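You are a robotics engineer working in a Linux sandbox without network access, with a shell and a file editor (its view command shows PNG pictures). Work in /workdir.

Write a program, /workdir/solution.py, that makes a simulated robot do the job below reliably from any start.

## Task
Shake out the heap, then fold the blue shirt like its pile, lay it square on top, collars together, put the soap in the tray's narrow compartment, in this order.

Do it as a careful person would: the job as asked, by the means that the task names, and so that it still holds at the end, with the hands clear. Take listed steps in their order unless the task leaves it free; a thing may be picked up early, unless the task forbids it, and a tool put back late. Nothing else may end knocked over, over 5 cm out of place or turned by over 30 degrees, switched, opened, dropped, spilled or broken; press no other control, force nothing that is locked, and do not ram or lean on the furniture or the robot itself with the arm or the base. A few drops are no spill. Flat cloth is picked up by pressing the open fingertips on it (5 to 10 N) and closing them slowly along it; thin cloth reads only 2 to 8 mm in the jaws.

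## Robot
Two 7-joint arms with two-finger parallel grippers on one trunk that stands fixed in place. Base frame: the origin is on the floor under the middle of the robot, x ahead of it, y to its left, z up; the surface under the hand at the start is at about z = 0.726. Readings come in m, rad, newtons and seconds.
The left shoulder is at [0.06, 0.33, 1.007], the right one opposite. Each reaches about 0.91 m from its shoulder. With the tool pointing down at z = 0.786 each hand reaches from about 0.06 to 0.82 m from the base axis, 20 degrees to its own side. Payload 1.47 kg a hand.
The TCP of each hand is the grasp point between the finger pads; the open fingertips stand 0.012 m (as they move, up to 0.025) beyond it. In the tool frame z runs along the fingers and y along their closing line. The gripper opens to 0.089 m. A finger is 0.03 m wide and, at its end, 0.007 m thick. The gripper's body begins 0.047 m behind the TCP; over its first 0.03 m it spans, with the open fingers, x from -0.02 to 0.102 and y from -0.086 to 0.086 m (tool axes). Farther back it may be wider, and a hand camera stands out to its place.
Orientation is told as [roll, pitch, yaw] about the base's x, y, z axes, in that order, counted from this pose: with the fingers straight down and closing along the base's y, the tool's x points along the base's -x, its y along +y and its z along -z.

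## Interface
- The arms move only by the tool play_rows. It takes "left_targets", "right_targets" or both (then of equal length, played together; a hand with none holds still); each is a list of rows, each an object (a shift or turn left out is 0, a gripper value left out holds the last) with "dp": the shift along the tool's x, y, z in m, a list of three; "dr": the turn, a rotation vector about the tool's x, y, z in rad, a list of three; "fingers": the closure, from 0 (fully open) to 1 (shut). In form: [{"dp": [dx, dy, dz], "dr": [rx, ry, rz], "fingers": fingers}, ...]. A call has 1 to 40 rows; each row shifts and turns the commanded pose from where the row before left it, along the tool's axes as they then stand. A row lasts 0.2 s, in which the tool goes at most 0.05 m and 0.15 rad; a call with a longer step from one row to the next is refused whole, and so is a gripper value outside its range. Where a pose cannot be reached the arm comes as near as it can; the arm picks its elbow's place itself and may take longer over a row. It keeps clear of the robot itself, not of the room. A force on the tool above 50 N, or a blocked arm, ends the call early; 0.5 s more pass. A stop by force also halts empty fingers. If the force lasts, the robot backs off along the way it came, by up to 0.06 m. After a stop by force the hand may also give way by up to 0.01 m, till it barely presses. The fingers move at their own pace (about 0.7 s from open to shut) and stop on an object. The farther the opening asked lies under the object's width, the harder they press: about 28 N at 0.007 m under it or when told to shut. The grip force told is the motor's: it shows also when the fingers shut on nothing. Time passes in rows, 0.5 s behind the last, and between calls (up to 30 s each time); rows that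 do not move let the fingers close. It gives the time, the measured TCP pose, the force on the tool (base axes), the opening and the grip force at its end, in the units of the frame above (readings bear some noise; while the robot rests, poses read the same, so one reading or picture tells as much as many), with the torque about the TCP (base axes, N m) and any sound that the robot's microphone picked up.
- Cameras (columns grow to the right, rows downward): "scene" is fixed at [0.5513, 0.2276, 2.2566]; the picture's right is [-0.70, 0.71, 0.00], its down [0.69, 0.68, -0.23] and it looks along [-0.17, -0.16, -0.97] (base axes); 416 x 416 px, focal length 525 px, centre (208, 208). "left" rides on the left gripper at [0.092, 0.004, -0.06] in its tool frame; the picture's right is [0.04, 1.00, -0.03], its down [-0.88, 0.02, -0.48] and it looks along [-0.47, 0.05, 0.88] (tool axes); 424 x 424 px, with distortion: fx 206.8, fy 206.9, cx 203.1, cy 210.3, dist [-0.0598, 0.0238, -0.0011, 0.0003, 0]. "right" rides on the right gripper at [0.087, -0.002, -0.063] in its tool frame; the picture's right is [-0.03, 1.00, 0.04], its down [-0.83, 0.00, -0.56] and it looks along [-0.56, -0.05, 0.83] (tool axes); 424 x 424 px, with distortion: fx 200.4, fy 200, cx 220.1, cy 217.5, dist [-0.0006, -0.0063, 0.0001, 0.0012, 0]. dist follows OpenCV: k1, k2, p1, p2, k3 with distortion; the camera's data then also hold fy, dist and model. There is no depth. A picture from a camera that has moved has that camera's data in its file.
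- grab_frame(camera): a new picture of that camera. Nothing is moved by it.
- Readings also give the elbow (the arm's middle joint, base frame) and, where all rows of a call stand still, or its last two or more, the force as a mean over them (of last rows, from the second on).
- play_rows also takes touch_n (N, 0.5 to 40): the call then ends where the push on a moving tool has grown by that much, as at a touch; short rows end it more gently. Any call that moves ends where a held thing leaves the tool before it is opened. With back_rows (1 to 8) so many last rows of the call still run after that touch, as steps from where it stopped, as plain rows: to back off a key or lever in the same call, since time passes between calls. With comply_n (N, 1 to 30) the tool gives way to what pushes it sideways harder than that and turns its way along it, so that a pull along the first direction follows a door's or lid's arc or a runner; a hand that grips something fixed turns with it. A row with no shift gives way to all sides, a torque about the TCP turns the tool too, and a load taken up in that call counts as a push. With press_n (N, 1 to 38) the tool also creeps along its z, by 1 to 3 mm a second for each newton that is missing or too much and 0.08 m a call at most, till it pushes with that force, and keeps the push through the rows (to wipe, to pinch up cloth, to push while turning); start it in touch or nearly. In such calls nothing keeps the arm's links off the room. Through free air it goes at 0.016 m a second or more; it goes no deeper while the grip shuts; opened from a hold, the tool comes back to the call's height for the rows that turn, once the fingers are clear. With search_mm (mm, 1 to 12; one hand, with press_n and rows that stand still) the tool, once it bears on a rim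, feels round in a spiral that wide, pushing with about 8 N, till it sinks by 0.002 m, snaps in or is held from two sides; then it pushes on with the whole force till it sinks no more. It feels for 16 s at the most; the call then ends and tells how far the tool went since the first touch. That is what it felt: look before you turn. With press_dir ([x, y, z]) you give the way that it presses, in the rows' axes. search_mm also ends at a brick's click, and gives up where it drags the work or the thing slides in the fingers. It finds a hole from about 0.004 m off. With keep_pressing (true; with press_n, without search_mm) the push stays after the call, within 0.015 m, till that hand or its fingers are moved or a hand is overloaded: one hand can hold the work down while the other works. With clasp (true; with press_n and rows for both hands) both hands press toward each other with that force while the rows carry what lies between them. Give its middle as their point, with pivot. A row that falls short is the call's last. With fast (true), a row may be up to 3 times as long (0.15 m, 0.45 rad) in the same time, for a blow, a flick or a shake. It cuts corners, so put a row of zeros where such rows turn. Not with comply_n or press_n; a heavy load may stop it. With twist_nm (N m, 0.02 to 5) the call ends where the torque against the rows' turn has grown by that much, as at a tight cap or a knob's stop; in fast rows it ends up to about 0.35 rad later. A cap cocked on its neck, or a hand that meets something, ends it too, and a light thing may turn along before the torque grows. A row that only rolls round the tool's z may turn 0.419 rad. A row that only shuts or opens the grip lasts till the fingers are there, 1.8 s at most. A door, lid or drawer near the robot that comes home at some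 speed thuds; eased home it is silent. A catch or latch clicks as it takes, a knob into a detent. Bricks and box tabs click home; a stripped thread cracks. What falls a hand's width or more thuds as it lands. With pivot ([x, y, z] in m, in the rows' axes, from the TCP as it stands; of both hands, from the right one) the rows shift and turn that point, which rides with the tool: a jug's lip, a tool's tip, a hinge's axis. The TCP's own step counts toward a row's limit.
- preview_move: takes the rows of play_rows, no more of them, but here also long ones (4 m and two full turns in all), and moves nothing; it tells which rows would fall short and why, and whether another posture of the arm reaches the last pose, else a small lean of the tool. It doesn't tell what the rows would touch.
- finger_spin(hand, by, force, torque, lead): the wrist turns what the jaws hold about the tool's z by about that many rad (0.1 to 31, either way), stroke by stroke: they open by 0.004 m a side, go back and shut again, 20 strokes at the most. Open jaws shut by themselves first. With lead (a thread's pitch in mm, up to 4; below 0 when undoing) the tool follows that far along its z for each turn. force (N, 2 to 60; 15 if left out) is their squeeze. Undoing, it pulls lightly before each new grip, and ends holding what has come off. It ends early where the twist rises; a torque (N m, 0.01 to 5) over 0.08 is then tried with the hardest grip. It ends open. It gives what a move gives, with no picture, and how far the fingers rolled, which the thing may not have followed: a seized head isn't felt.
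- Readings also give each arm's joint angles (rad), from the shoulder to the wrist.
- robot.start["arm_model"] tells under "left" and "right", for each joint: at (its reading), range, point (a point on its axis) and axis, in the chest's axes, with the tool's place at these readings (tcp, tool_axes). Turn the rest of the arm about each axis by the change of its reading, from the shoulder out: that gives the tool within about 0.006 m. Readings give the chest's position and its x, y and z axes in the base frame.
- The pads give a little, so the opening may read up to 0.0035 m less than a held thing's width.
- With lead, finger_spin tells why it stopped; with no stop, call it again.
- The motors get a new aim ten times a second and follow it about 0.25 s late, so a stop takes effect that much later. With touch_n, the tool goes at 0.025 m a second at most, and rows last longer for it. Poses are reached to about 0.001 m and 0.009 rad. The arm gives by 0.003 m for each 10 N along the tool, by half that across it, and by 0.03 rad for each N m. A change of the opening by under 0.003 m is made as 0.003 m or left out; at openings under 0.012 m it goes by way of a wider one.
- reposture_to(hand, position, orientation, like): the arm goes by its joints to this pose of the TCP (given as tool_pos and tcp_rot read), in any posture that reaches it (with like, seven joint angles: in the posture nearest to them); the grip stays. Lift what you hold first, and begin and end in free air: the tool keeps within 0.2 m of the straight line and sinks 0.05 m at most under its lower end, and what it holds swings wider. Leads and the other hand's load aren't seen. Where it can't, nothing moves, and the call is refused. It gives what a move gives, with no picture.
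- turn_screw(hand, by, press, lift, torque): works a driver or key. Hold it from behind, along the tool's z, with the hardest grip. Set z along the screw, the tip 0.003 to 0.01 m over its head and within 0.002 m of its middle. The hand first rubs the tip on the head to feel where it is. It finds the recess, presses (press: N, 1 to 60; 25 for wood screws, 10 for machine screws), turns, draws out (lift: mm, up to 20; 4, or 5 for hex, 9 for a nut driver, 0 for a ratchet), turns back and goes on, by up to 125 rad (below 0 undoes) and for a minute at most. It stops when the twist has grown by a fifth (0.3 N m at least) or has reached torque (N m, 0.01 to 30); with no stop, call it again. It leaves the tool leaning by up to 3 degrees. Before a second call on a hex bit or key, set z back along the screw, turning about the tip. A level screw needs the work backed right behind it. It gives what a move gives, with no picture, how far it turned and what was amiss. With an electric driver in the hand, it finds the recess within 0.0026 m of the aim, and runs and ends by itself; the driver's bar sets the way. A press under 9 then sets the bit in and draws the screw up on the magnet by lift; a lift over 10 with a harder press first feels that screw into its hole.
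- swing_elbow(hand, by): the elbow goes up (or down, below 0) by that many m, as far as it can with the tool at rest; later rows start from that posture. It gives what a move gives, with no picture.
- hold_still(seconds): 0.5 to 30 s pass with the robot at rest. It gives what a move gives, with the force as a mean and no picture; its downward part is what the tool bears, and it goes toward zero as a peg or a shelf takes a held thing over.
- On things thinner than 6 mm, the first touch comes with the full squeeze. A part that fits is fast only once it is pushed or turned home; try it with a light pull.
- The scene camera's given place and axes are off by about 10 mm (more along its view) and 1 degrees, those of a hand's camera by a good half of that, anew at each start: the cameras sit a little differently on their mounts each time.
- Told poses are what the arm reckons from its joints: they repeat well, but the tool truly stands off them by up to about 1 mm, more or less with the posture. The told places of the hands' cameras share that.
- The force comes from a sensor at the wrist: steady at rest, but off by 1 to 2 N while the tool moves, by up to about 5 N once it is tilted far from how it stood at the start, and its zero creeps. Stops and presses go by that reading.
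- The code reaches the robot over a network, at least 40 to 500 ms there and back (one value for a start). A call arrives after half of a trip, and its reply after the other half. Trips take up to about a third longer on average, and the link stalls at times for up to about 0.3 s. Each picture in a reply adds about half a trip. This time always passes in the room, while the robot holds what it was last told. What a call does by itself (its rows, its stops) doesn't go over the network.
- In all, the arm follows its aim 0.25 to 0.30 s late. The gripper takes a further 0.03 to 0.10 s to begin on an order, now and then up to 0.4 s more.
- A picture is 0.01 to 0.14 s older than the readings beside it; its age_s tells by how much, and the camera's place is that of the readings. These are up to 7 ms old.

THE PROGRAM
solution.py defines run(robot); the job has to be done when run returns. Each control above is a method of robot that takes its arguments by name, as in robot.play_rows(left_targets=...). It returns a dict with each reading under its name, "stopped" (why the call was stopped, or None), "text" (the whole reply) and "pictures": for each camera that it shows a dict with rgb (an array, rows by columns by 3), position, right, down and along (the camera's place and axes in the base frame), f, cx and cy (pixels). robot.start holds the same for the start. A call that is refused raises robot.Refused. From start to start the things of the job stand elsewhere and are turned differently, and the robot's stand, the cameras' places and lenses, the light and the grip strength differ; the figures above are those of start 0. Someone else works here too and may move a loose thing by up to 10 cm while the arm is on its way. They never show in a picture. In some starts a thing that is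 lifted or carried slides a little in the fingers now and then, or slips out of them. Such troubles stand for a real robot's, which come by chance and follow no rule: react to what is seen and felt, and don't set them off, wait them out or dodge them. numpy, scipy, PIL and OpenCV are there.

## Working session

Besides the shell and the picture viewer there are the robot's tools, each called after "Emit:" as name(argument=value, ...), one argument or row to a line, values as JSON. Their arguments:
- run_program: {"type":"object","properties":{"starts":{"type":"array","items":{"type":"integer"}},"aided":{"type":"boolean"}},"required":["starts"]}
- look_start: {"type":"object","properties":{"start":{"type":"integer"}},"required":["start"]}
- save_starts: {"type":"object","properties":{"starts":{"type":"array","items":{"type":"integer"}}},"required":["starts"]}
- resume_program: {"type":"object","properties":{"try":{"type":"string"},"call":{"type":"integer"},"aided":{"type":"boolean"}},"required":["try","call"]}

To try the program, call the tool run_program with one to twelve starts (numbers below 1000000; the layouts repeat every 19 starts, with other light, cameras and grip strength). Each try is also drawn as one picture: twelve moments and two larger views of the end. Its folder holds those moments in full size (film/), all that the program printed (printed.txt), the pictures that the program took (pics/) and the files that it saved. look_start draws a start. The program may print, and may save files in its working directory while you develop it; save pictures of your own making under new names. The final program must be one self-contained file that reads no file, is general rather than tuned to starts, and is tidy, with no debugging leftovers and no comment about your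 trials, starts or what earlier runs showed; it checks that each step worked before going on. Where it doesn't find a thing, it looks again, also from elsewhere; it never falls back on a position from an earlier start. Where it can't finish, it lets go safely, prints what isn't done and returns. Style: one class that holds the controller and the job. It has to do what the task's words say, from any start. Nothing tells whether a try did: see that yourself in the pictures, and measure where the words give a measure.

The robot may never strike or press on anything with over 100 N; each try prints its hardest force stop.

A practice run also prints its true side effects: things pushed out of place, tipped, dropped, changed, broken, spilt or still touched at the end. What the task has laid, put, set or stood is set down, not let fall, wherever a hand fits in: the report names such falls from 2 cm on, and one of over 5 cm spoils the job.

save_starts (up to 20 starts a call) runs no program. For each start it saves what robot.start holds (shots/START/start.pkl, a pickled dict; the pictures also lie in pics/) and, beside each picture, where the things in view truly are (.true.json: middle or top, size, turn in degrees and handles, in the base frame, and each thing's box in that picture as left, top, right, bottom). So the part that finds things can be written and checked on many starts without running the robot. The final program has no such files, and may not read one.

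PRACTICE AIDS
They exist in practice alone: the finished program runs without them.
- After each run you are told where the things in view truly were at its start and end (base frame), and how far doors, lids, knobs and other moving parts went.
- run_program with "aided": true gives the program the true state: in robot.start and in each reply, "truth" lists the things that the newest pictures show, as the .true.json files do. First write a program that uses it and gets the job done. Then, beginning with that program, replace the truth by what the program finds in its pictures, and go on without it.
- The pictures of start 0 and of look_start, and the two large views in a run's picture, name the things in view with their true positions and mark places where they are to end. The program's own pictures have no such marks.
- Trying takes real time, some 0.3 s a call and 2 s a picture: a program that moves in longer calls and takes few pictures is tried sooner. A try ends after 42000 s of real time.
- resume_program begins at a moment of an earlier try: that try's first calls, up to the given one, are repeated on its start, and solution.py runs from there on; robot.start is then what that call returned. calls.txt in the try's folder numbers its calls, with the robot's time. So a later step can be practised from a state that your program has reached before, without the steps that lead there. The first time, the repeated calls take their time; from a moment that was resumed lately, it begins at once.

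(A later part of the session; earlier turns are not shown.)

```bash
cd /workdir; cat src/c_*.py src/d_*.py src/e_*.py
```

```text
    # ---------------------------------------------------------------- cameras

    def picture(self, camera):
        return remounted(self.call("grab_frame", camera=camera)["pictures"][camera], self.mount[camera])

    def view_pose(self, hand, eye, target, yaw=None):
        """The pose that has a hand's camera at eye, with the target in the middle of what the fingers leave free."""
        yaw = self.outward(hand, target) if yaw is None else yaw
        lean = (np.arctan2(np.subtract(target, eye[:2]) @ unit(yaw), eye[2]) + 0.33) * unit(yaw)
        return self.reachable(hand, [[*(eye - tool_axes(yaw, lean).apply(TIP_TO_CAMERA)), yaw, *lean]])[0]

    def pose_above(self, hand, target, height):
        arm = self.from_shoulder(hand, target)
        back = norm(arm) - np.clip(norm(arm) - 0.2 * height, 0.38, 0.72)
        return self.view_pose(hand, np.r_[target - back * unit(heading(arm)), height], target)

    def rest_pose(self, hand):
        """At rest the left hand watches the free part of the bench and the right one the tray."""
        if hand == "left":
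            return self.view_pose(hand, np.array([0.12, 0.17, 0.68]), [0.29, 0.17], 0.0)
        return self.pose_above(hand, self.tray.centre, 0.66)

    def rest(self, *hands):
        self.travel({h: as_goal(self.rest_pose(h)) for h in hands or HANDS})

    def look_at(self, hand, target, height):
        self.travel({hand: as_goal(self.pose_above(hand, target, height))})
        return self.picture(hand)

    def top_view(self, picture, height=0.003):
        """The picture laid on the map of the bench at this height, and which cells it covers."""
        coarse = cv2.resize(self.cells, None, fx=0.2, fy=0.2, interpolation=cv2.INTER_AREA)
        pixels = project(picture, self.to_base(np.dstack([coarse, np.full(coarse.shape[:2], height)])))
        pixels = cv2.resize(pixels.astype(np.float32), self.cells.shape[1::-1], interpolation=cv2.INTER_LINEAR)
        seen = ((pixels > 1) & (pixels < len(picture["rgb"]) - 2)).all(-1)
        return cv2.remap(np.ascontiguousarray(picture["rgb"]), pixels, None, cv2.INTER_LINEAR), seen

    def bench_grain(self, picture):
        """The mottling of the bench top in a picture, and where that top is bare."""
        view, seen = self.top_view(picture, 0.0)
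        u, v = self.cells[..., 0], self.cells[..., 1]
        area = seen & (u > 0.02) & (u < 0.75) & (v > -0.6) & (v < 0.45)
        grey = np.log(view.sum(-1) + 12.0)
        bare = area.copy()
        for tone, spread in ((colour_ratio(view, 2, 0), 0.22), (grey, 0.6)):
            bare &= np.abs(blur(tone, 2) - np.median(tone[area & (np.abs(v) < 0.3)])) < spread
        return np.tanh((blur(grey, 1.8) - blur(grey, 8)) / 0.04), bare

    def calibrate(self, shots):
        """Find how the cameras sit on their mounts, and the bench's height, from patches of the bench top
        that two pictures share."""
        half, search = 20, 18
        grains = [self.bench_grain(picture) for _, picture in shots]
        pairs, places = [], []
        for a, (grain_a, bare_a) in enumerate(grains):
            for b, (grain_b, bare_b) in enumerate(grains[:a]):
                shared = grown(bare_a & bare_b, -half)
                for row, column in np.argwhere(shared[40:-40:16, 40:-40:16]) * 16 + 40:
                    around = lambda image, r: image[row - r:row + r + 1, column - r:column + r + 1]
                    match = cv2.matchTemplate(around(grain_b, half + search), around(grain_a, half), cv2.TM_CCOEFF_NORMED)
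                    i, j = np.unravel_index(match.argmax(), match.shape)
                    if match[i, j] > 0.55 and 0 < min(i, j) and max(i, j) < 2 * search and (match > 0.85 * match[i, j]).sum() < 40:
                        peak = [(line[2] - line[0]) / (4 * line[1] - 2 * line[0] - 2 * line[2] + 1e-9)
                                for line in (match[i - 1:i + 2, j], match[i, j - 1:j + 2])]
                        at = self.cells[row, column]
                        pairs.append((a, b))
                        places.append([[*at, 0], [*(at - (np.array([i, j]) + peak - search) * self.CELL), 0]])
        if len(pairs) < 40:
            raise Trouble("the bench top is not seen well enough")
        pairs, places = np.array(pairs), self.to_base(places)
        axes = np.array([camera_axes(picture) for _, picture in shots])[pairs]
        eyes = np.array([picture["position"] for _, picture in shots])[pairs]
        cameras = np.array([CAMERAS.index(camera) for camera, _ in shots])[pairs]
        rays = np.einsum("nkji,nkj->nki", axes, places - eyes)
        doubt = np.r_[np.repeat([0.012, 0.005, 0.012, 0.005, 0.02, 0.015], 3), 0.015]

        def misfit(scaled):
            errors = (scaled * doubt)[:-1].reshape(-1, 6)
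            turned = np.einsum("nkij,nkj->nki", axes @ Rotation.from_rotvec(errors[:, :3]).as_matrix()[cameras], rays)
            moved = eyes + np.einsum("nkij,nkj->nki", axes, errors[cameras, 3:])
            hits = moved + turned * (self.origin[2] + scaled[-1] * doubt[-1] - moved[..., 2:]) / turned[..., 2:]
            return (hits[:, 0] - hits[:, 1])[:, :2]

        scaled = np.zeros(len(doubt))
        for tolerance in (0.03, 0.01, 0.005, 0.003, 0.002, 0.0015):
            weight = 1 / (1 + (norm(misfit(scaled)) / tolerance) ** 2)[:, None] / tolerance
            scaled = optimize.least_squares(lambda x: np.r_[(misfit(x) * weight).ravel(), x], scaled, max_nfev=4).x
        self.mount = dict(zip(CAMERAS, (scaled * doubt)[:-1].reshape(-1, 6)))
        self.origin[2] += scaled[-1] * doubt[-1]

    # ---------------------------------------------------------------- finding the rigid things

    def sample(self, image, points):
        """Values of a map at places on the bench."""
        index = (self.cells[0, 0] - points) / self.CELL
        return ndimage.map_coordinates(image.astype(np.float32), np.moveaxis(index, -1, 0), order=1, mode="nearest")

    def inside(self, box, margin=0.0):
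        return (np.abs((self.cells - box.centre) @ flat_axes(box.angle).T) < box.size / 2 + margin).all(-1)

    def tints(self, picture, height):
        """Maps of how much bluer and how much greener than the bench top things are."""
        view, seen = self.top_view(picture, height)
        blue, green = colour_ratio(view, 2, 0), colour_ratio(view, 1, 0)
        u, v = self.cells[..., 0], self.cells[..., 1]
        bench = seen & (u > 0) & (u < 0.75) & (np.abs(v) < 0.55) & (blue > -0.7) & (blue < 0.25) & (view.max(-1) < 220)
        if not bench.any():
            raise Trouble("the bench is not in view")
        return [(tint - np.median(tint[bench])) * seen for tint in (blue, green)]

    def find_tray(self, picture, near):
        """The tray's box. Once its size is known, it is placed by its narrow compartment, which no shirt hides."""
        blue, green = self.tints(picture, TRAY_RIM)
        orange = (blue < -0.45) & (green < -0.25)
        orange &= grown(largest_blob(grown(orange, 12) | (blue > 0.4) & grown(orange, 60)), 2)
        orange &= grown(grown(orange, -2), 6)
        if orange.sum() < 1500:
            return None
        seen = box_around(self.cells[orange], near)
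        if not self.tray_home:
            return seen
        missing = self.tray_home.size - seen.size
        if abs(missing[1]) > 0.03 or missing[0] < -0.03:
            return None
        return Box(seen.centre + missing[0] / 2 * unit(seen.angle), seen.angle, self.tray_home.size)

    def find_pile(self, picture, tray, height=0.04):
        blue, _ = self.tints(picture, height)
        pile = largest_blob((blue > 0.15) & self.inside(tray, 0.01), 7)
        return box_around(self.cells[pile], tray.angle) if pile.sum() * self.CELL ** 2 > 0.07 else None

    def find_soap(self, picture):
        blue, green = self.tints(picture, SOAP_TOP)
        green = blur(np.minimum(green - 0.6 * blue, green), 1.5) * (np.abs(self.cells[..., 1]) < 0.6) * (self.cells[..., 0] > -0.04)
        soap = green > max(0.12, 0.4 * green.max())
        soap = largest_blob(grown(grown(soap, 4), -4), 5)
        if not 0.001 < soap.sum() * self.CELL ** 2 < 0.008:
            return None
        box = box_around(self.cells[soap], 0.0)
        return box if box.size[0] > box.size[1] else box_around(self.cells[soap], np.pi / 2)

    def lines_in(self, pictures, height, feature):
        """Map of the lines that the pictures agree on at this height."""
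        total, count = 0.0, 0.3
        for picture in pictures:
            view, seen = self.top_view(picture, height)
            seen = grown(seen, -5)
            total, count = total + np.tanh(feature(np.log(view + 8.0))) * seen, count + seen
        return total / count

    def find_bench(self, pictures, tray):
        """Put the bench frame, which is roughly right already, on the bench's near and right edges."""
        def edge(axis, offsets, stretch, angles):
            steps = self.lines_in(pictures, 0.0, lambda view: norm(np.gradient(blur(view, 1.5), axis=axis)) / 0.06)
            grid = np.stack(np.meshgrid(offsets, stretch, indexing="ij")[::1 - 2 * axis], -1)
            score = np.array([np.percentile(self.sample(steps, grid @ flat_axes(a)), [15, 30, 50], axis=1).mean(0) for a in angles])
            best = score.max(0)
            row = np.nonzero((best == ndimage.maximum_filter1d(best, 11)) & (best >= (0.6, 1)[axis] * best.max()))[0][-1]
            return offsets[row], angles[score[:, row].argmax()]

        near, angle = edge(0, np.arange(-0.08, 0.06, 0.002), np.arange(-0.2, 0.35, 0.01), np.arange(-0.15, 0.15, 0.004))
        side = (corners(tray) @ flat_axes(angle)[1]).min()
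        right, _ = edge(1, side - np.arange(0.006, 0.09, 0.002), near + np.arange(0.02, 0.78, 0.01), [angle])
        self.shift_frame(np.array([near, right + HALF_BENCH]) @ flat_axes(angle), angle)

    def shift_frame(self, origin, angle):
        self.origin = self.to_base([*origin, 0])
        self.turn += angle

    def find_basket(self, pictures, near, heights):
        """The basket's rim, a thin bright line, within 0.1 m of a place: its box and its height."""
        offsets = np.arange(-0.28, 0.28, 0.003)
        grid = np.stack(np.meshgrid(offsets, offsets, indexing="ij"), -1)
        best = (0.2, None, None)
        for height in heights:
            rim = self.lines_in(pictures, height, lambda view: (blur(view, 1) - blur(view, 3)).mean(-1) / 0.06)
            for angle in np.arange(-0.7, 0.7, 0.02):
                turned = self.sample(rim, near + grid @ flat_axes(angle))
                sides = []
                for lines, run, halves in ((turned, 55, range(40, 60)), (turned.T, 75, range(31, 46))):
                    lines = ndimage.uniform_filter1d(lines, run, axis=1, mode="constant")
                    pairs = np.array([np.roll(lines, k // 2, 0) + np.roll(lines, -k // 2, 0) for k in range(2 * halves[0], 2 * halves[-1])])
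                    sides.append((pairs.max(0), pairs.argmax(0) + 2 * halves[0]))
                score = (sides[0][0] + sides[1][0].T) / 4 * (np.abs(grid) < 0.11).all(-1)
                i, j = np.unravel_index(score.argmax(), score.shape)
                if score[i, j] > best[0]:
                    size = 0.003 * np.array([sides[0][1][i, j], sides[1][1][j, i]])
                    best = (score[i, j], Box(near + grid[i, j] @ flat_axes(angle), angle, size), height)
        return best[1:]

    # ---------------------------------------------------------------- finding the shirt

    def lookup(self, image, points):
        """Values of a map in the cells nearest to these places."""
        index = ((self.cells[0, 0] - points) / self.CELL + 0.5).astype(int)
        return image[index[..., 0].clip(0, image.shape[0] - 1), index[..., 1].clip(0, image.shape[1] - 1)]

    def drawn(self, outline):
        mask = np.zeros(self.cells.shape[:2], np.uint8)
        return cv2.fillPoly(mask, [np.round((self.cells[0, 0] - outline) / self.CELL).astype(np.int32)[:, ::-1].copy()], 1) > 0

    def outline(self, mask, spacing):
        columns, rows = max(cv2.findContours(mask.astype(np.uint8), cv2.RETR_EXTERNAL, cv2.CHAIN_APPROX_NONE)[0], key=len)[:, 0].T
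        return resampled(self.cells[rows, columns][::3], spacing)

    def match_cut(self, cloth):
        """Lay the shirt's cut on the cloth, doubled over where the cloth's near edge is. Gives the pose of the cut
        (the middle of its hem and its heading), where that edge is, and how much stays unexplained."""
        cut, depth = depth_map(self.drawn(CUT), self.CELL), depth_map(cloth, self.CELL)
        crease = np.percentile(np.where(cloth, self.cells[..., 0], 1).min(0)[cloth.any(0)], 40)
        rim, inner = self.outline(cloth, 0.02), self.cells[::22, ::22][cloth[::22, ::22]]
        rim = rim[rim[:, 0] > crease + 0.03]
        weight = np.minimum(rim[:, 0] - crease, 0.25)
        seen = np.vstack([rim, inner])
        seen = np.stack([seen, seen * [-1, 1] + [2 * crease, 0]])[:, None]
        pattern = self.cells[::26, ::26][cut[::26, ::26] > 0]

        def misfit(poses):
            covered = self.lookup(cut, turned(seen - poses[:, None, :2], -poses[:, 2:])).max(0)
            laid = turned(pattern, poses[:, 2:]) + poses[:, None, :2]
            laid[..., 0] = crease + np.abs(laid[..., 0] - crease)
            off = np.abs(covered[:, :len(rim)])
            return (off / (off + 0.015) @ weight / weight.sum() + (-covered[:, len(rim):] / 0.03).clip(0, 1).mean(1)
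                    + (-self.lookup(depth, laid) / 0.05).clip(0, 1).mean(1))

        grid = np.stack(np.meshgrid(crease + np.arange(0, 0.42, 0.04), inner[:, 1].mean() + np.arange(-0.12, 0.13, 0.04),
                                    np.arange(0, 2 * np.pi, 0.13)), -1).reshape(-1, 3)
        from_middle = lambda poses: poses - np.c_[0.35 * unit(poses[:, 2]), np.zeros(len(poses))]
        cost = misfit(from_middle(grid))
        for keep, spread in zip((150, 100, 60, 40, 30, 20, 12, 8, 6, 4), 0.02 * 0.78 ** np.arange(10)):
            trials = grid[np.argsort(cost)[:keep], None] + self.chance.normal(size=(keep, 14, 3)) * [1, 1, 3] * spread * (np.arange(14) > 0)[:, None]
            cost = misfit(from_middle(trials.reshape(-1, 3))).reshape(keep, -1)
            grid, cost = trials[np.arange(keep), cost.argmin(1)], cost.min(1)
        return from_middle(grid)[cost.argmin()], crease, cost.min()

    def fit_outline(self, cloth, outline, pose):
        """Shift and turn an outline from a pose till it lies on the cloth's rim: its pose, and how far off each point stays."""
        depth = depth_map(cloth, self.CELL)
        off = lambda pose: self.sample(depth, pose[:2] + turned(outline, pose[2]))
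        for tolerance in (0.05, 0.008):
            pose = optimize.least_squares(off, pose, loss="soft_l1", f_scale=tolerance, x_scale=[1, 1, 3],
                                          jac=lambda pose: optimize.approx_fprime(pose, off, 0.002)).x
        return pose, off(pose)

    def extent(self, cloth, axis, at):
        """From where to where the cloth reaches along an axis of the bench, at this value of the other one."""
        places = self.cells[cloth & (np.abs(self.cells[..., 1 - axis] - at) < 0.008)]
        if not len(places):
            raise Trouble("the shirt is not where it was laid")
        return np.array([places[:, axis].min(), places[:, axis].max()])

    def find_cloth(self, picture, height=0.005):
        """Map of the loose shirt in a picture."""
        blue, _ = self.tints(picture, height)
        pile = corners(self.pile)
        eye = self.to_bench(picture["position"])
        pile = np.vstack([pile, eye[:2] + (pile - eye[:2]) * eye[2] / (eye[2] - PILE_TOP)]).astype(np.float32)
        free = ~grown(self.drawn(cv2.convexHull(pile)[:, 0]), 5) & (self.cells[..., 0] > -0.02) & (np.abs(self.cells[..., 1]) < HALF_BENCH + 0.01)
        return largest_blob((blue > max(0.25, 0.5 * np.percentile(blue[free], 98))) & free, 5)

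    def locate_shirt(self):
        """Map of the loose shirt from the first camera that sees enough of it on the bench; else an empty one."""
        for camera in CAMERAS:
            cloth = self.find_cloth(self.picture(camera))
            if (grown(cloth, -12) & self.bare_bench()).any():
                return cloth
        return np.zeros_like(cloth)

    def neckline(self, picture, collar, angle, height=0.005):
        """How plainly (0 to 1) the deep neckline of the front, dark inside and bright on its band, shows near a place."""
        view, _ = self.top_view(picture, height)
        cloth = grown(self.tints(picture, height)[0] > 0.25, -3)
        slope = np.stack(np.gradient(-blur(np.log(view.sum(-1) + 10.0), 0.8)), -1) * cloth[..., None]
        slope -= blur(slope, 3.5)
        slope /= np.hypot(norm(slope), 0.015)[..., None]
        t = np.linspace(-0.85, 0.85, 30)
        shifts = np.stack(np.meshgrid(*[np.arange(-0.03, 0.031, 0.002)] * 2), -1).reshape(-1, 1, 2)
        best = 0.0
        for depth, width, skew in product((0.065, 0.075, 0.085), (0.064, 0.07, 0.076), np.linspace(-0.2, 0.2, 5)):
            arc = collar + turned(np.stack([depth * (np.abs(t) ** 2.2 - 1), width * t], -1), angle + skew)
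            out = unit(heading(np.gradient(arc, axis=0)) + np.pi / 2)
            best = max(best, ((self.lookup(slope, arc + shifts) * out).sum(-1) ** 3).mean(1).max())
        return best

    def collar_shows(self, hand, collar, angle, height=0.005):
        """Look at the collar from close by: how plainly its front shows."""
        return self.neckline(self.look_at(hand, collar - 0.08 * unit(angle), 0.3 + height), collar, angle, height)

    def hold_near(self, cloth, point, inset=0.02):
        """The place nearest to a point that lies far enough inside the cloth for a pinch."""
        places = self.cells[(depth_map(cloth, self.CELL) > inset) & self.bare_bench()]
        if not len(places):
            raise Trouble("no part of the shirt lies where it can be pinched")
        return places[norm(places - np.asarray(point)[..., None, :]).argmin(-1)]

    def bare_bench(self):
        """Where the fingers can press on the bench itself."""
        return (self.cells[..., 0] > 0.012) & (self.cells[..., 1] < WALL_SIDE + 0.015) & ~self.inside(self.tray, 0.042) & ~self.inside(self.basket, 0.04)

    def can_pinch(self, grips):
        """Whether the hands reach these places together."""
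        lines = []
        for hand, place in grips.items():
            if not 0.2 < norm(self.from_shoulder(hand, place)) < 0.85:
                return False
            goal = self.level_grip(hand, [*place, 0], self.outward(hand, place))
            line = self.arm_line(hand, np.r_[goal["at"], goal["yaw"], goal["lean"]])
            camera = goal["at"] + tool_axes(goal["yaw"], goal["lean"]).apply(TIP_TO_CAMERA)
            lines.append(np.vstack([np.linspace(line[:-1], line[1:], 8).reshape(-1, 3), camera, goal["at"] + [0, 0, 0.1]]))
        return len(lines) < 2 or norm(lines[0][:, None] - lines[1]).min() > 0.15

    def best_grips(self, cloth, pose, crease):
        """The two single-layer places on the cloth's rim that come nearest to a corner of the hem and the shoulder
        of the same side: the grips, their distance in the cut, and how far they are from those two."""
        rim = resampled(CUT, 0.012)
        laid = turned(rim, pose[2]) + pose[:2]
        twin = turned(laid * [-1, 1] + [2 * crease, 0] - pose[:2], -pose[2])
        laid[:, 0] = crease + np.abs(laid[:, 0] - crease)
        near = laid[:, 0] < crease + 0.05
        single = (self.lookup(depth_map(self.drawn(CUT), self.CELL), twin) < -0.012) | near
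        places = self.hold_near(cloth, laid)
        doubt = 2 * np.abs(self.lookup(depth_map(cloth, self.CELL), laid)) + ~single
        cost = np.min([(1.5 * norm(rim - HALF_CUT[0] * side) + doubt)[:, None] + norm(rim - SHOULDER * side) + doubt
                       for side in np.array([[1, 1], [1, -1]])], 0) + 0.3 * np.outer(near, near)
        for hem, shoulder in np.transpose(np.unravel_index(np.argsort(cost, axis=None)[:(cost < 0.45).sum()], cost.shape)):
            pair = sorted(places[[hem, shoulder]], key=lambda place: -place[1])
            for grips in (dict(zip(HANDS, pair)), dict(zip(HANDS, pair[::-1]))):
                if self.can_pinch(grips):
                    return grips, norm(rim[hem] - rim[shoulder]) - 0.04, cost[hem, shoulder]
        return None, None, None

    def loose_end(self, cloth):
        """Which hand pinches a corner that sticks out of tangled cloth, where and how high. A shirt that is
        not on the bench is felt for on the pile."""
        if not cloth.any():
            return "right", self.pile.centre, PILE_TOP + 0.006
        rim = self.outline(cloth, 0.01)
        places = self.hold_near(cloth, rim)
        bluntness = self.lookup(blur(cloth, 18), rim) - 0.2 * rim[:, 0] + 0.03 * self.chance.normal(size=len(rim))
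        for place in places[np.argsort(bluntness)]:
            for hand in HANDS if place[1] > 0.08 else HANDS[::-1]:
                if self.can_pinch({hand: place}):
                    return hand, place, 0.006
        raise Trouble("the shirt is out of reach")
```

```bash
cd /workdir; cat src/f_*.py src/h_*.py
```

```text
    # ---------------------------------------------------------------- the survey

    def survey(self):
        """Look round with both hands, calibrate the cameras, and find the bench, the tray and the basket."""
        self.mount, self.tray_home = {camera: np.zeros(6) for camera in CAMERAS}, None
        shots = [(camera, self.robot.start["pictures"][camera]) for camera in CAMERAS]
        for target in ([0.32, -0.45], [0.25, -0.6], [0.25, -0.3]):
            self.reposture("right", self.pose_above("right", np.array(target), 0.66))
            self.shift_frame([0, -0.15], 0)
            self.tray = self.find_tray(self.picture("right"), 0.0)
            if self.tray:
                break
            self.shift_frame([0, 0.15], 0)
        else:
            raise Trouble("the tray is not found")
        self.shift_frame(self.tray.centre - [0.045 + self.tray.size[0] / 2, -0.4] @ flat_axes(self.tray.angle), self.tray.angle)
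        self.tray = self.tray._replace(centre=np.array([0.29, -0.4]))
        views = {"left": [self.rest_pose("left"), self.view_pose("left", [0.27, 0.1, 0.48], [0.3, 0.05], -0.9),
                          self.view_pose("left", [0.28, 0.33, 0.5], [0.36, 0.36], 0.3), self.pose_above("left", np.array([0.36, 0.44]), 0.62)],
                 "right": [self.view_pose("right", [0.28, -0.45, 0.46], [0.3, -0.48], -0.9), self.view_pose("right", [0.24, -0.18, 0.5], [0.33, -0.1], 0.6),
                           self.pose_above("right", np.array([0.4, -0.3]), 0.55), self.rest_pose("right")]}
        for step in range(4):
            for h in HANDS[::-1]:
                self.reposture(h, views[h][step])
            shots += [(h, self.picture(h)) for h in HANDS]
        shots.append(("scene", self.picture("scene")))
        self.calibrate(shots)
        left, right = ([remounted(picture, self.mount[h]) for camera, picture in shots[3:] if camera == h] for h in HANDS)
        self.find_bench(left + right, self.find_tray(right[-1], 0.0) or self.tray)
        self.locate_tray()
        self.tray_home = self.tray
        self.basket, self.basket_rim = self.find_basket(left, np.array([0.39, 0.45]), np.arange(0.07, 0.105, 0.008))
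        if not self.basket:
            raise Trouble("the basket is not found")
        self.basket_home = self.basket
        self.rest()

    def locate_tray(self):
        """Look for the tray and its pile where the tray should be, then round about."""
        for offset in ([0, 0], [0.06, 0.08], [0.06, -0.08], [-0.06, 0]):
            picture = self.look_at("right", self.tray.centre + offset, 0.66)
            tray = self.find_tray(picture, self.tray.angle)
            pile = tray and 1.4 < tray.size[0] / tray.size[1] < 1.7 and self.find_pile(picture, tray)
            if pile:
                self.tray, self.pile = tray, pile
                return
        raise Trouble("the tray with the pile is not found")

    # ---------------------------------------------------------------- basket, tray and soap

    def move_basket(self, corner, angle):
        """Slide the basket by its right wall till its near right corner is at this place."""
        def grip(corner, angle, lift=0.0, **more):
            at = [*(corner + 0.075 * unit(angle)), self.basket_rim - 0.028 + lift]
            return {"left": dict(at=at, yaw=angle, lean=0.6 * unit(angle), **more)}

        start = corners(self.basket)[2], self.basket.angle
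        self.travel(grip(*start, 0.1))
        self.go(grip(*start, 0.035, gap=0.05), speed=0.2)
        self.go(grip(*start), touch_n=8)
        self.move({"left": dict(gap=0)})
        if not self.holds("left"):
            raise Trouble("the basket's wall is not in the jaws")
        self.move(grip(corner, angle, 0.002), speed=0.15)
        pose = self.pose("left")
        self.basket = Box(pose[:2] + (self.basket.size / 2 - [0.075, 0]) @ flat_axes(pose[3]), pose[3], self.basket.size)
        self.move({"left": dict(gap=0.04)})
        self.go({"left": self.shifted("left", [-0.03, 0, 0.1])}, {"left": dict(gap=JAWS)})

    def put_basket(self, corner, angle):
        for _ in range(4):
            pictures = [self.look_at("left", self.basket.centre - [0, side], 0.55) for side in (0.14, 0.03)]
            self.basket = self.find_basket(pictures, self.basket.centre, [self.basket_rim])[0] or self.basket
            if norm(corners(self.basket)[2] - corner) < 0.02 and abs(self.basket.angle - angle) < 0.1:
                return
            try:
                self.move_basket(corner, angle)
            except Trouble:
                self.let_go()
        raise Trouble("the basket does not go to its place")

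    def basket_aside(self, far):
        """Put the basket along the bench's left edge: out of the shirt's way, or where the hand can reach into it."""
        v = HALF_BENCH - 0.02 - self.basket_home.size[1]
        self.put_basket(np.array([min(self.farthest("left", v, 0.055, 0.005) - 0.075, 0.55) if far else 0.28, v]), 0.0)

    def turn_tray(self, centre, angle):
        """Straddle the rim at the narrow compartment with the open jaws, and turn the tray as with a wrench."""
        tray, way = self.tray, np.sign(angle - self.tray.angle)
        angles, middles = np.linspace(tray.angle, angle, 15), np.linspace(tray.centre, centre, 15)
        middles[1:-1, 0] = np.maximum(middles[:, 0], np.abs(unit(angles)) @ tray.size / 2 - 0.005)[1:-1]
        rims = middles - (tray.size[0] / 2 - 0.003) * unit(angles)
        wrist = angles - way * np.r_[0.7, np.full(14, 0.33)] - self.outward("right", rims)
        flip = min((0, np.pi, -np.pi), key=lambda flip: max(np.abs(wrist + flip).max(), 2.5))

        def straddle(step, height, slant):
            yaw = angles[step] - way * slant + flip
            return {"right": dict(at=[*rims[step], height], yaw=yaw, lean=(-0.1 if flip else 0.25) * unit(yaw), gap=JAWS)}

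        self.travel(straddle(0, 0.15, 0.7))
        self.go(straddle(0, 0.02, 0.7), speed=0.2)
        self.go(straddle(0, -0.005, 0.7), touch_n=8)
        self.move(*[straddle(step, -0.005, 0.33) for step in range(15)], speed=0.15)
        done = norm(rims - self.place("right")[:2]).argmin()
        self.tray = Box(middles[done], angles[done], tray.size)
        self.move({"right": dict(yaw=self.pose("right")[3] - way * 0.37)}, speed=0.15)
        self.go({"right": self.shifted("right", [0, 0, 0.15])})

    def put_tray(self, centre, angle):
        for _ in range(4):
            self.locate_tray()
            if abs(self.tray.angle - angle) < 0.12 and norm(self.tray.centre - centre) < 0.03:
                return
            try:
                if abs(self.tray.angle - angle) < 0.3:
                    self.turn_tray((centre + self.tray.centre) / 2, angle - np.copysign(0.5, angle))
                self.turn_tray(centre, angle)
            except Trouble:
                self.let_go()
        raise Trouble("the tray does not go to its place")

    def locate_soap(self, hand):
        """Find the soap from close above; if it is not where it was, search the bench from higher up."""
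        for target, height in [(self.soap_place, 0.3), (self.soap_place, 0.55), ([0.2, 0.35 * SIDE[hand]], 0.6), ([0.25, 0.05], 0.6)]:
            soap = self.find_soap(self.look_at(hand, np.array(target), height))
            if soap and (height > 0.3 or norm(soap.centre - target) > 0.05):
                soap = self.find_soap(self.look_at(hand, soap.centre, 0.3))
            if soap:
                self.soap_place = soap.centre
                return soap
        raise Trouble("the soap is not found")

    def carry_soap(self, hand, route, height, yaw=0.0, tilt=0.0):
        """Take the soap across its width, carry it along a route at this height, set it down at the end, and see that
        it lies there. The fingers lean to their left by tilt."""
        def over(place, height, yaw=yaw, **more):
            goal = self.level_grip(hand, [*place, height], yaw, **more)
            return {hand: {**goal, "lean": goal["lean"] + tilt * unit(yaw + np.pi / 2)}}

        def check_grip():
            if not 0.019 < self.state[hand + "_gripper_width"] < 0.06:
                raise Trouble("the soap is not in the jaws")

        soap, target = self.locate_soap(hand), np.array(route[-1])
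        grip = lambda height: over(soap.centre, height, wrap(soap.angle, -0.7, np.pi), gap=0.072)
        self.travel(grip(0.15))
        self.go(grip(0.035), speed=0.2)
        self.go(grip(0.01), touch_n=6)
        self.move({hand: dict(gap=0.015)})
        check_grip()
        self.go({hand: self.shifted(hand, [0, 0, height - 0.01])}, *[over(place, height) for place in route], over(target, 0.032), speed=0.24)
        check_grip()
        self.move(over(target, 0.006), touch_n=3)
        self.soap_place = target
        self.move({hand: dict(gap=self.state[hand + "_gripper_width"] + 0.012)})
        self.move({hand: self.shifted(hand, [0, 0, 0.14])}, {hand: dict(gap=JAWS)}, speed=0.2)
        if (np.abs(flat_axes(yaw) @ (self.locate_soap(hand).centre - target)) > [0.035, 0.013]).any():
            raise Trouble("the soap does not lie where it was set")

    def feel_bench(self, place):
        """Take the bench's height from a touch on a bare place."""
        touch = lambda height: {"left": self.level_grip("left", [*place, height], 0.0, gap=0.012)}
        self.travel(touch(0.12))
        self.go(touch(0.012), speed=0.2)
        if not self.move(touch(-0.012), touch_n=4, speed=0.01):
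            self.origin[2] += np.clip(self.place("left")[2] - touch(0)["left"]["at"][2], -0.008, 0.008)
        self.move(touch(0.15), {"left": dict(gap=JAWS)})

    def clear_bench(self):
        """Make room for the shirt: the soap waits in the basket, and the basket at the back."""
        self.soap_place = np.array([0.12, 0.42])
        self.basket_aside(far=False)
        self.persist(lambda: self.carry_soap("left", [self.basket.centre - [0.04, 0]], 0.12))
        self.basket_aside(far=True)
        self.feel_bench([0.2, 0.42])
        self.rest()

    def tray_back(self):
        self.put_tray(self.tray_home.centre, self.tray_home.angle)

    def basket_back(self):
        self.put_basket(corners(self.basket_home)[2], self.basket_home.angle)
        self.rest()

    def store_soap(self):
        """Pass the soap from the basket to the right hand by way of the bench. That hand brings it along the narrow
        compartment, leaning away from the pile."""
        self.basket_aside(far=False)
        self.soap_place = self.basket.centre - [0.04, 0]
        self.persist(lambda: self.carry_soap("left", [[0.19, self.to_bench([0.06, 0, 0])[1]]], 0.12))
        self.travel({"left": as_goal(self.pose_above("left", self.basket.centre, 0.55))})
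        self.locate_tray()
        route = self.tray.centre + np.array([[0.039 - self.tray.size[0] / 2, side] for side in (0.24, -0.07)]) @ flat_axes(self.tray.angle)
        self.persist(lambda: self.carry_soap("right", route, 0.048, self.tray.angle - np.pi / 2, 0.15))
        self.rest("right")

    # ---------------------------------------------------------------- the job

    def persist(self, step, tries=4):
        for left in range(tries)[::-1]:
            try:
                return step()
            except Trouble:
                if not left:
                    raise
                self.let_go()

    def stack_shirt(self, tries=4):
        """Shake out, fold and stack the shirt; begin anew while the result is not neat."""
        for left in range(tries)[::-1]:
            way = self.persist(lambda: self.fold_across(self.spread_shirt()))
            try:
                self.fold_onto_pile(way)
                return self.check_packet()
            except Trouble:
                if not left:
                    raise
                self.let_go()
                self.persist(self.take_back)

    def work(self):
        """Do the job. After a step that fails, only the tidying up is still done."""
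        steps = [("finding the things", lambda: self.persist(self.survey)), ("making room for the shirt", self.clear_bench),
                 ("shaking out, folding and stacking the shirt", self.stack_shirt), ("putting the tray back", self.tray_back),
                 ("putting the soap in the tray", self.store_soap), ("putting the basket back", self.basket_back)]
        for name, step in steps:
            try:
                step()
            except Trouble as trouble:
                print(f"Not done: {name} ({trouble}).")
                self.let_go()
                if not self.basket_home:
                    print("Not done: the shirt and the soap.")
                    return
```

```bash
cd /workdir; cat src/g_*.py; cat dbg/face.py; cat dbg/h.py; cat dbg/prog.py
```

```text
    # ---------------------------------------------------------------- handling cloth

    def pinch(self, grips, yaw=None, gap=0.045, floor=0.0):
        """Press the open fingertips on the cloth at each hand's place, shut them and lift a little."""
        at = lambda height: {h: self.level_grip(h, [*place, floor + height], self.outward(h, place) if yaw is None else yaw, gap=gap)
                             for h, place in grips.items()}
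        self.travel(at(0.14))
        self.go(at(0.02), {**at(0.0), "speed": 0.1}, speed=0.35)
        for _ in range(8):
            push = {h: self.force(h)[2] for h in grips}
            if all(3 < force < 14 for force in push.values()):
                break
            self.move({h: self.shifted(h, [0, 0, -0.004 if force < 1.2 else 0.00045 * (force - 8)]) for h, force in push.items()})
        shut = lambda lift, gap, rows: {**{h: self.shifted(h, [0, 0, lift], gap=gap) for h in grips}, "rows": rows}
        self.carry(shut(-0.001, gap / 2, 1), shut(0.0, 0, 4), shut(0.03, 0, 1), hands=grips)

    def carry(self, *legs, hands=HANDS, **options):
        self.go(*legs, **options)
        if not all(self.holds(h) for h in hands):
            raise Trouble("the shirt is not in the jaws")

    def bar(self, middle, height, span, angle=np.pi / 2, yaw=0.0, lean=0.0, **more):
        """A leg that has the hands this far apart, the left one towards the heading angle from their middle."""
        return {**{h: dict(at=[*(middle + SIDE[h] * span / 2 * unit(angle)), height], yaw=yaw, lean=[lean, 0]) for h in HANDS}, **more}

    def tension(self):
        line = self.place("left") - self.place("right")
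        return (self.force("right") - self.force("left")) @ line / norm(line) / 2

    def release(self, *hands):
        hands = hands or HANDS
        self.move({**{h: dict(gap=0.045) for h in hands}, "rows": 2}, {**{h: self.shifted(h, [0, 0, 0.14]) for h in hands}, "speed": 0.3},
                  {h: dict(gap=JAWS) for h in hands})
        self.rest(*hands)

    def let_go(self):
        """Set down whatever the hands hold on the free part of the bench, and bring them to rest."""
        laden = [h for h in HANDS if self.state[h + "_finger_force"] > 5 and self.state[h + "_gripper_width"] > 0.0008 and self.place(h)[2] > 0.08]
        with suppress(Trouble):
            if laden:
                over = lambda height: {h: dict(at=[0.25, 0.14 + SIDE[h] * 0.13 * (len(laden) - 1), height], yaw=0.0) for h in laden}
                aside = {h: dict(at=[0.2, 0.1 + SIDE[h] * 0.36, 0.5], yaw=0.0) for h in HANDS}
                self.move({**aside, **over(max(self.place(h)[2] for h in laden))}, over(0.05), speed=0.3)
                self.move(over(0.006), touch_n=4)
        with suppress(Trouble):
            self.move({h: dict(gap=min(self.state[h + "_gripper_width"] + 0.03, JAWS)) for h in HANDS})
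            self.move({h: self.shifted(h, [0, 0, max(0.2 - self.place(h)[2], 0)]) for h in HANDS}, {h: dict(gap=JAWS) for h in HANDS}, speed=0.3)
            self.rest()

    def shake(self, hands):
        strokes = [[0.04, 0, -0.11], [0, 0, 0], [-0.04, 0, -0.11], [0, 0, 0]]
        self.carry(*[{h: self.shifted(h, stroke) for h in hands} for stroke in strokes], hands=hands, speed=0.7)

    def hoist(self, hand, place, floor):
        """Lift the shirt clear of the bench in one hand and shake it, with the other hand watching. Gives the hand's place."""
        other, side = OTHER[hand], SIDE[hand]
        top = np.array([0.24, 0.11 - 0.11 * side, 0.82])
        self.travel({other: as_goal(self.view_pose(other, np.array([0.16, top[1] - 0.24 * side, 0.5]), top[:2] + [0.05, 0], 0.5 * side))})
        self.pinch({hand: place}, floor=floor)
        self.carry({hand: self.shifted(hand, [0, 0, 0.2])}, {hand: dict(at=top, yaw=self.outward(hand, top))}, hands=[hand])
        self.shake([hand])
        return top

    def trail(self, hand, place, floor):
        """Hoist the shirt, trail its lowest end on the bench, and pinch that with the other hand."""
        other, side = OTHER[hand], SIDE[hand]
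        top = self.hoist(hand, place, floor)
        end = top + [0, 0.46 * side, -0.46]
        self.carry({hand: dict(at=end, yaw=self.outward(hand, end))}, hands=[hand], speed=0.35)
        cloth = self.find_cloth(self.picture(other)) & (side * (self.cells[..., 1] - top[1]) < 0.28)
        if not cloth.any():
            raise Trouble("the shirt's end is not found")
        points = self.cells[cloth]
        self.pinch({other: self.hold_near(cloth, points[norm(points - end[:2]).argmax()])}, floor=0.003)

    def lane_middle(self, span):
        """Where the middle between the hands goes so that the shirt lands between tray and wall."""
        return min(corners(self.tray)[:, 1].max() + span / 2 + 0.11, WALL_SIDE - span / 2)

    def hang(self, span, step, height):
        """Lift the shirt in both hands, draw them apart till it is taut, and shake it. Gives their distance."""
        held = lambda span: self.bar([0.25, self.lane_middle(span)], height, span)
        self.carry({h: self.shifted(h, 0.03 * (self.place(OTHER[h]) - self.place(h)) + [0, 0, 0.17]) for h in HANDS}, held(span))
        slack = min(self.tension(), 1.0)
        while self.tension() < slack + 0.9 and span < 0.78:
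            span += step
            self.carry(held(span))
        if self.tension() > slack + 2.5:
            span -= min((self.tension() - slack - 1.2) / 130, step)
            self.carry(held(span))
        self.shake(HANDS)
        return span

    def lay(self, *legs):
        for h in HANDS:
            self.straighten(h)
        self.carry(*legs)
        self.release()

    def common_reach(self, v, span, height):
        return min(self.farthest(h, v + SIDE[h] * span / 2, height) for h in HANDS)

    def lay_towards(self, span, drop):
        """Lay the hanging shirt out from the back of the bench to its near edge. That turns it over."""
        v = self.lane_middle(span)
        far = min(0.03 + drop, self.common_reach(v, span, drop + 0.03))
        path = [(far, drop + 0.03, 0.3), (far, drop - 0.03, 0.15), (0.23, 0.2, 0.35), (0.03, 0.022, 0.25)]
        self.lay(*[self.bar([u, v], height, span, speed=speed) for u, height, speed in path])

    def lay_away(self, span):
        """Lay the shirt, which hangs by one side, out from the near edge to the back, with its sleeves tucked under."""
        v = self.lane_middle(span)
        far = min(0.49, self.common_reach(v, span, 0.02))
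        path = [(0.14, 0.62, 0.25), (0.14, 0.57, 0.15), (0.01, 0.46, 0.25), (0.01, 0.42, 0.2), (far - 0.05, 0.06, 0.3), (far, 0.02, 0.15)]
        self.lay(*[self.bar([u, v], height, span, speed=speed) for u, height, speed in path])

    def spread_shirt(self):
        """Shake the shirt out and lay it down, again and again, till it lies flat across the bench, front up. Gives its pose."""
        other_face = 1.0
        for _ in range(10):
            cloth, grips = self.locate_shirt(), None
            if cloth.sum() * self.CELL ** 2 > 0.14:
                pose, crease, misfit = self.match_cut(cloth)
                if misfit < 0.55:
                    grips, span, doubt = self.best_grips(cloth, pose, crease)
            if not grips:
                self.trail(*self.loose_end(cloth))
                self.lay_towards(self.hang(0.48, 0.06, 0.65), 0.52)
                continue
            ready = misfit < 0.45 and doubt < 0.15 and abs(np.cos(pose[2])) < 0.4 and min(place[0] for place in grips.values()) > crease + 0.25
            if ready:
                face = self.collar_shows("left" if np.sin(pose[2]) > 0 else "right", pose[:2] + SHIRT_LENGTH * unit(pose[2]), pose[2])
                ready, other_face = face > min(0.55, other_face + 0.15), face
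            self.pinch(grips, floor=0.001)
            span = self.hang(span - 0.02, 0.03, 0.67)
            if not ready:
                self.lay_towards(span, 0.58)
                continue
            self.lay_away(span)
            side = np.sign(np.sin(pose[2]))
            pose, off = self.fit_outline(self.locate_shirt(), BODY, [0.27, self.lane_middle(span) - 0.3 * side, side * np.pi / 2])
            if np.percentile(np.abs(off), 90) < 0.02:
                return pose
        raise Trouble("the shirt does not come to lie flat")

    # ---------------------------------------------------------------- folding

    def fold_across(self, pose):
        """Lift the shirt by its side seams so that it doubles over to the pile's length, give it a quarter turn, and lay
        it down with the chest on top. Gives the way that the collar then points along u, 1 or -1."""
        seams = sorted(pose[:2] + turned(np.array([[SHIRT_LENGTH - self.pile.size[0], side] for side in (0.218, -0.218)]), pose[2]), key=lambda place: -place[0])
        middle, span, way = np.mean(seams, 0), self.SPAN, -np.sign(np.sin(pose[2]))
        v = np.clip(self.to_bench([0.06, 0, 0])[1] + 0.17, 0.2, WALL_SIDE - 0.02 - span / 2)
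        near = np.clip(self.to_bench(self.shoulder["left"])[0] + 0.28, 0.045, 0.13)
        start, end = (near, near + 0.36) if way < 0 else (near + 0.36, near)
        self.pinch(dict(zip(HANDS, seams)), yaw=0.0)
        taken = {h: self.pose(h) for h in HANDS}

        def swing(middle, height, angle, speed):
            leg = self.bar(middle, height, span, angle, speed=speed)
            for h in HANDS:
                leg[h].update(yaw=taken[h][3] + self.TWIST * angle, lean=turned(taken[h][4:], angle) * self.KEEP)
            return leg

        self.carry(swing(middle, 0.2, 0.1, 0.35), swing(middle, 0.36, 0.6, 0.35), swing([0.23, 0.2], 0.4, 1.1, 0.35), swing([0.23, v], 0.4, np.pi / 2, 0.35))
        path = [(start, 0.4, 0.25), (start, 0.33, 0.15), (end + 0.05 * way, 0.05, 0.3), (end, 0.015, 0.15)]
        self.lay(*[swing([u, v], height, np.pi / 2, speed) for u, height, speed in path])
        self.side_fold_line(way)
        return way

    def side_fold_line(self, way):
        """Where to pinch the doubled shirt, at the hem that lies under the chest and at the cross fold; and how far it reaches to the right."""
        cloth = self.locate_shirt()
        fold, collar = self.extent(cloth, 0, self.extent(cloth, 1, 0.22).mean())[::int(way)]
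        waist, neck = self.extent(cloth, 1, fold + 0.04 * way), self.extent(cloth, 1, collar - 0.012 * way)
        if abs(abs(collar - fold) + 0.012 - self.pile.size[0]) > 0.02 or abs(np.ptp(waist) - 0.47) > 0.04 or abs(waist.mean() - neck.mean()) > 0.04:
            raise Trouble("the doubled shirt does not lie square")
        hem, aside = SHIRT_LENGTH - 0.012 - abs(collar - fold), self.pile.size[1] / 2 - 0.019
        line = [[fold + way * (min(hem, abs(collar - fold)) - 0.04), neck.mean() - aside], [fold + way * 0.024, waist.mean() - aside]]
        return np.array(sorted(line)), self.cells[cloth][:, 1].min()

    def fold_onto_pile(self, way):
        """Lift the doubled shirt along its right fold line, so that this side folds back, give it a quarter turn,
        and lay it on the pile so that its other side folds under."""
        _, right = self.side_fold_line(way)
        self.put_tray(np.array([0.175, min(right - 0.025, 0.04) - self.tray.size[0] / 2]), -way * np.pi / 2)
        line, _ = self.side_fold_line(way)
        self.pinch(dict(zip(HANDS, line)), yaw=0.0, gap=0.06, floor=0.003)
        middle, span, pile = line.mean(0), norm(line[0] - line[1]) + 0.008, self.pile
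        angle = wrap(pile.angle, np.pi / 2, np.pi)
        aim = pile.centre + (0.023 + span / 2 - pile.size[0] / 2) * unit(pile.angle)
        swing = lambda middle, height, angle, lean, speed: self.bar(middle, height, span, angle, angle - np.pi, lean, speed=speed)
        over = lambda beyond, height, lean, speed: swing(aim + beyond * unit(angle - np.pi / 2), PILE_TOP + height, angle, lean, speed)
        self.carry(swing(middle, 0.15, np.pi, 0, 0.25), swing(middle, 0.35, 2.6, 0, 0.35), swing((middle + aim) / 2, 0.54, 2.0, 0.4, 0.35), over(-0.1, 0.53, 0.5, 0.35))
        self.carry(over(-0.1, 0.46, 0.5, 0.15), over(0.23, 0.215, 0.5, 0.3), over(0.08, 0.21, 0.3, 0.3), over(-0.04, 0.11, 0.3, 0.3), over(-0.11, 0.03, 0.3, 0.15))
        self.release()

    def check_packet(self):
        """See that the folded shirt keeps within the pile's edges, with its collar in the middle over the pile's."""
        pile, height = self.pile, PILE_TOP + 0.015
        blue, _ = self.tints(self.look_at("right", pile.centre, 0.55), height)
        packet = largest_blob((blue > 0.25) & self.inside(pile, 0.12), 5)
        if (packet & ~self.inside(pile, 0.02)).sum() > 10:
            raise Trouble("the folded shirt sticks out over its pile")
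        if self.collar_shows("right", pile.centre + pile.size[0] / 2 * unit(pile.angle), pile.angle, height) < 0.4:
            raise Trouble("the collar does not show in the middle")
        self.rest("right")

    def take_back(self):
        """Lift the shirt from wherever it lies, set it down on the free part of the bench, and put the tray back."""
        hand, place, floor = self.loose_end(self.locate_shirt())
        self.hoist(hand, place, floor)
        self.carry(*[{hand: dict(at=[0.25, 0.23, height])} for height in (0.7, 0.05)], hands=[hand], speed=0.35)
        self.release(hand)
        self.rest()
        self.tray_back()

from h import *
import re
def cases(pat='022_*'):
    out=[]
    for d in sorted(glob.glob('/workdir/runs/'+pat.replace('_','_start'))):
        run=d.split('/')[-1].replace('_start','_'); L=open(d+'/log.txt').read().split('\n'); pose=None
        for l in L:
            if l.startswith('FIT'): pose=np.array(re.search(r'\[(.*?)\]',l)[1].split(),float)
            m=re.match(r'\[(\d+)\] pic (left|right) front_shows',l)
            if m:
                c,p,tr=at(run,int(m[1])); sh=tr['blue shirt']; K=c.to_bench(sh['own_corners']+[sh['neck']])[:,:2]; a,b=K[4]-K[:2].mean(0),K[1]-K[0]
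                out.append((run,int(m[1]),c,p,pose,a[0]*b[1]-a[1]*b[0]<0))
    return out
if __name__=='__main__':
    ims=[]
    for run,n,c,p,pose,face in cases():
        im,f=patch(c,p,pose[:2]+.6*unit(pose[2]),.15,.004,480,pose[2])
        g=np.log(im.astype(np.float32).sum(-1)+10); e=np.clip(128+1500*(blur(g,2)-blur(g,12)),0,255).astype(np.uint8)
        cv2.putText(im,f'{run}:{n} {face}',(5,20),0,.6,(0,255,255),2); ims+=[im,np.dstack([e]*3)]
    sheet(ims,4)
from prog import *
_H={}
def hist(run):
    d=glob.glob('/workdir/runs/'+run.replace('_','_start'))[0]
    if d not in _H: _H[d]=pickle.load(open(d+'/hist.pkl','rb'))
    return _H[d]
def at(run,n):
    H=hist(run); n=n if n>0 else len(H)+n+1; name,k,r,mem=H[n-1]; c=ShirtJob(R([e[2] for e in H[:n] if 'left_tool_pos' in e[2]][-1]))
    c.__dict__.update({k:Box(*v[1:]) if isinstance(v,tuple) and isinstance(v[0],str) else v for k,v in mem.items()})
    tr={}
    for e in H[:n]:
        for t in e[2].get('truth') or []:
            m=t['name']
            if m!='folded blue shirt' or m not in tr or t['centre'][2]>tr[m]['centre'][2]-.005: tr[m]=t
    return c,(remounted(r['pictures'][k['camera']],c.mount[k['camera']]) if name=='grab_frame' else None),tr
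def patch(c,p,centre,half,h,size=480,angle=0):
    o=np.linspace(half,-half,size); g=centre+np.stack(np.meshgrid(o,o,indexing='ij'),-1)@flat_axes(angle)
    return cv2.remap(np.ascontiguousarray(p['rgb'][...,::-1]),project(p,c.to_base(np.dstack([g,np.full(g.shape[:2],h)]))).astype(np.float32),None,cv2.INTER_CUBIC), lambda q: np.int32(np.round(((half-(np.asarray(q)[...,:2]-centre)@flat_axes(angle).T)/(2*half)*(size-1))[...,::-1]))
def packet(run,n,size=620,marks=True):
    c,p,tr=at(run,n); P=tr['folded blue shirt']; a=wrap(np.radians(P['yaw']+90)-c.turn,c.tray.angle,np.pi); b=Box(c.to_bench(P['centre'])[:2],a,np.array([.372,.286]))
    im,f=patch(c,p,b.centre,.25,.058,size,a); S=tr['blue shirt']; loc=lambda q:(c.to_bench(q)[...,:2]-b.centre)@flat_axes(a).T
    if marks:
        for q in resampled(corners(b),.02): cv2.circle(im,f(q).tolist(),1,(0,0,255),-1)
        for q in S['corners']: cv2.circle(im,f(c.to_bench([*q[:2],0])).tolist(),3,(0,255,0),-1)
        for q in S['own_corners']+[S['neck']]: cv2.circle(im,f(c.to_bench(q)).tolist(),2,(0,255,255),-1)
    cv2.putText(im,f'{run}:{n}',(5,20),0,.6,(0,255,255),2); return im
if __name__=='__main__':
    sheet([packet(a.split(':')[0],int(a.split(':')[1])) for a in sys.argv[2:]],int(sys.argv[1]))
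import os; os.environ.setdefault('OPENBLAS_NUM_THREADS', '1')
import glob,sys,time
sys.path.insert(0,'/workdir/dbg')
from survey import load,frame
import pickle
_s=''.join(open(f).read() for f in sorted(glob.glob('/workdir/src/[a-x]_*.py'))); open('/tmp/prog_src.py','w').write(_s)
exec(compile(_s,'/tmp/prog_src.py','exec'))
np.set_printoptions(precision=3,suppress=True,linewidth=200)
class R:
    def __init__(s,st): s.start=st
def sheet(ims, cols=4, width=1900, path='/workdir/dbg/t.png'):
    ims = list(ims)
    while len(ims) % cols: ims.append(ims[0]*0)
    im = np.vstack([np.hstack(ims[i:i+cols]) for i in range(0, len(ims), cols)]); k = min(1, width/im.shape[1]); cv2.imwrite(path, cv2.resize(im, None, fx=k, fy=k, interpolation=cv2.INTER_AREA))
def px(p): return np.round((np.array([.8,.7])-np.asarray(p)[...,:2])[...,::-1]/.002).astype(np.int32)
def ready(i,true_frame=True):
    st,pics,truth=load(i); c=ShirtJob(R(st)); c.mount,c.origin[2]=pickle.load(open('/workdir/dbg/cal.pkl','rb'))[i]
    if true_frame: o,c.turn,_,_=frame(truth); c.origin[:2]=o[:2]
    return c,[(n,remounted(p,c.mount[n])) for n,p in pics+[('scene',st['pictures']['scene'])]],truth
```

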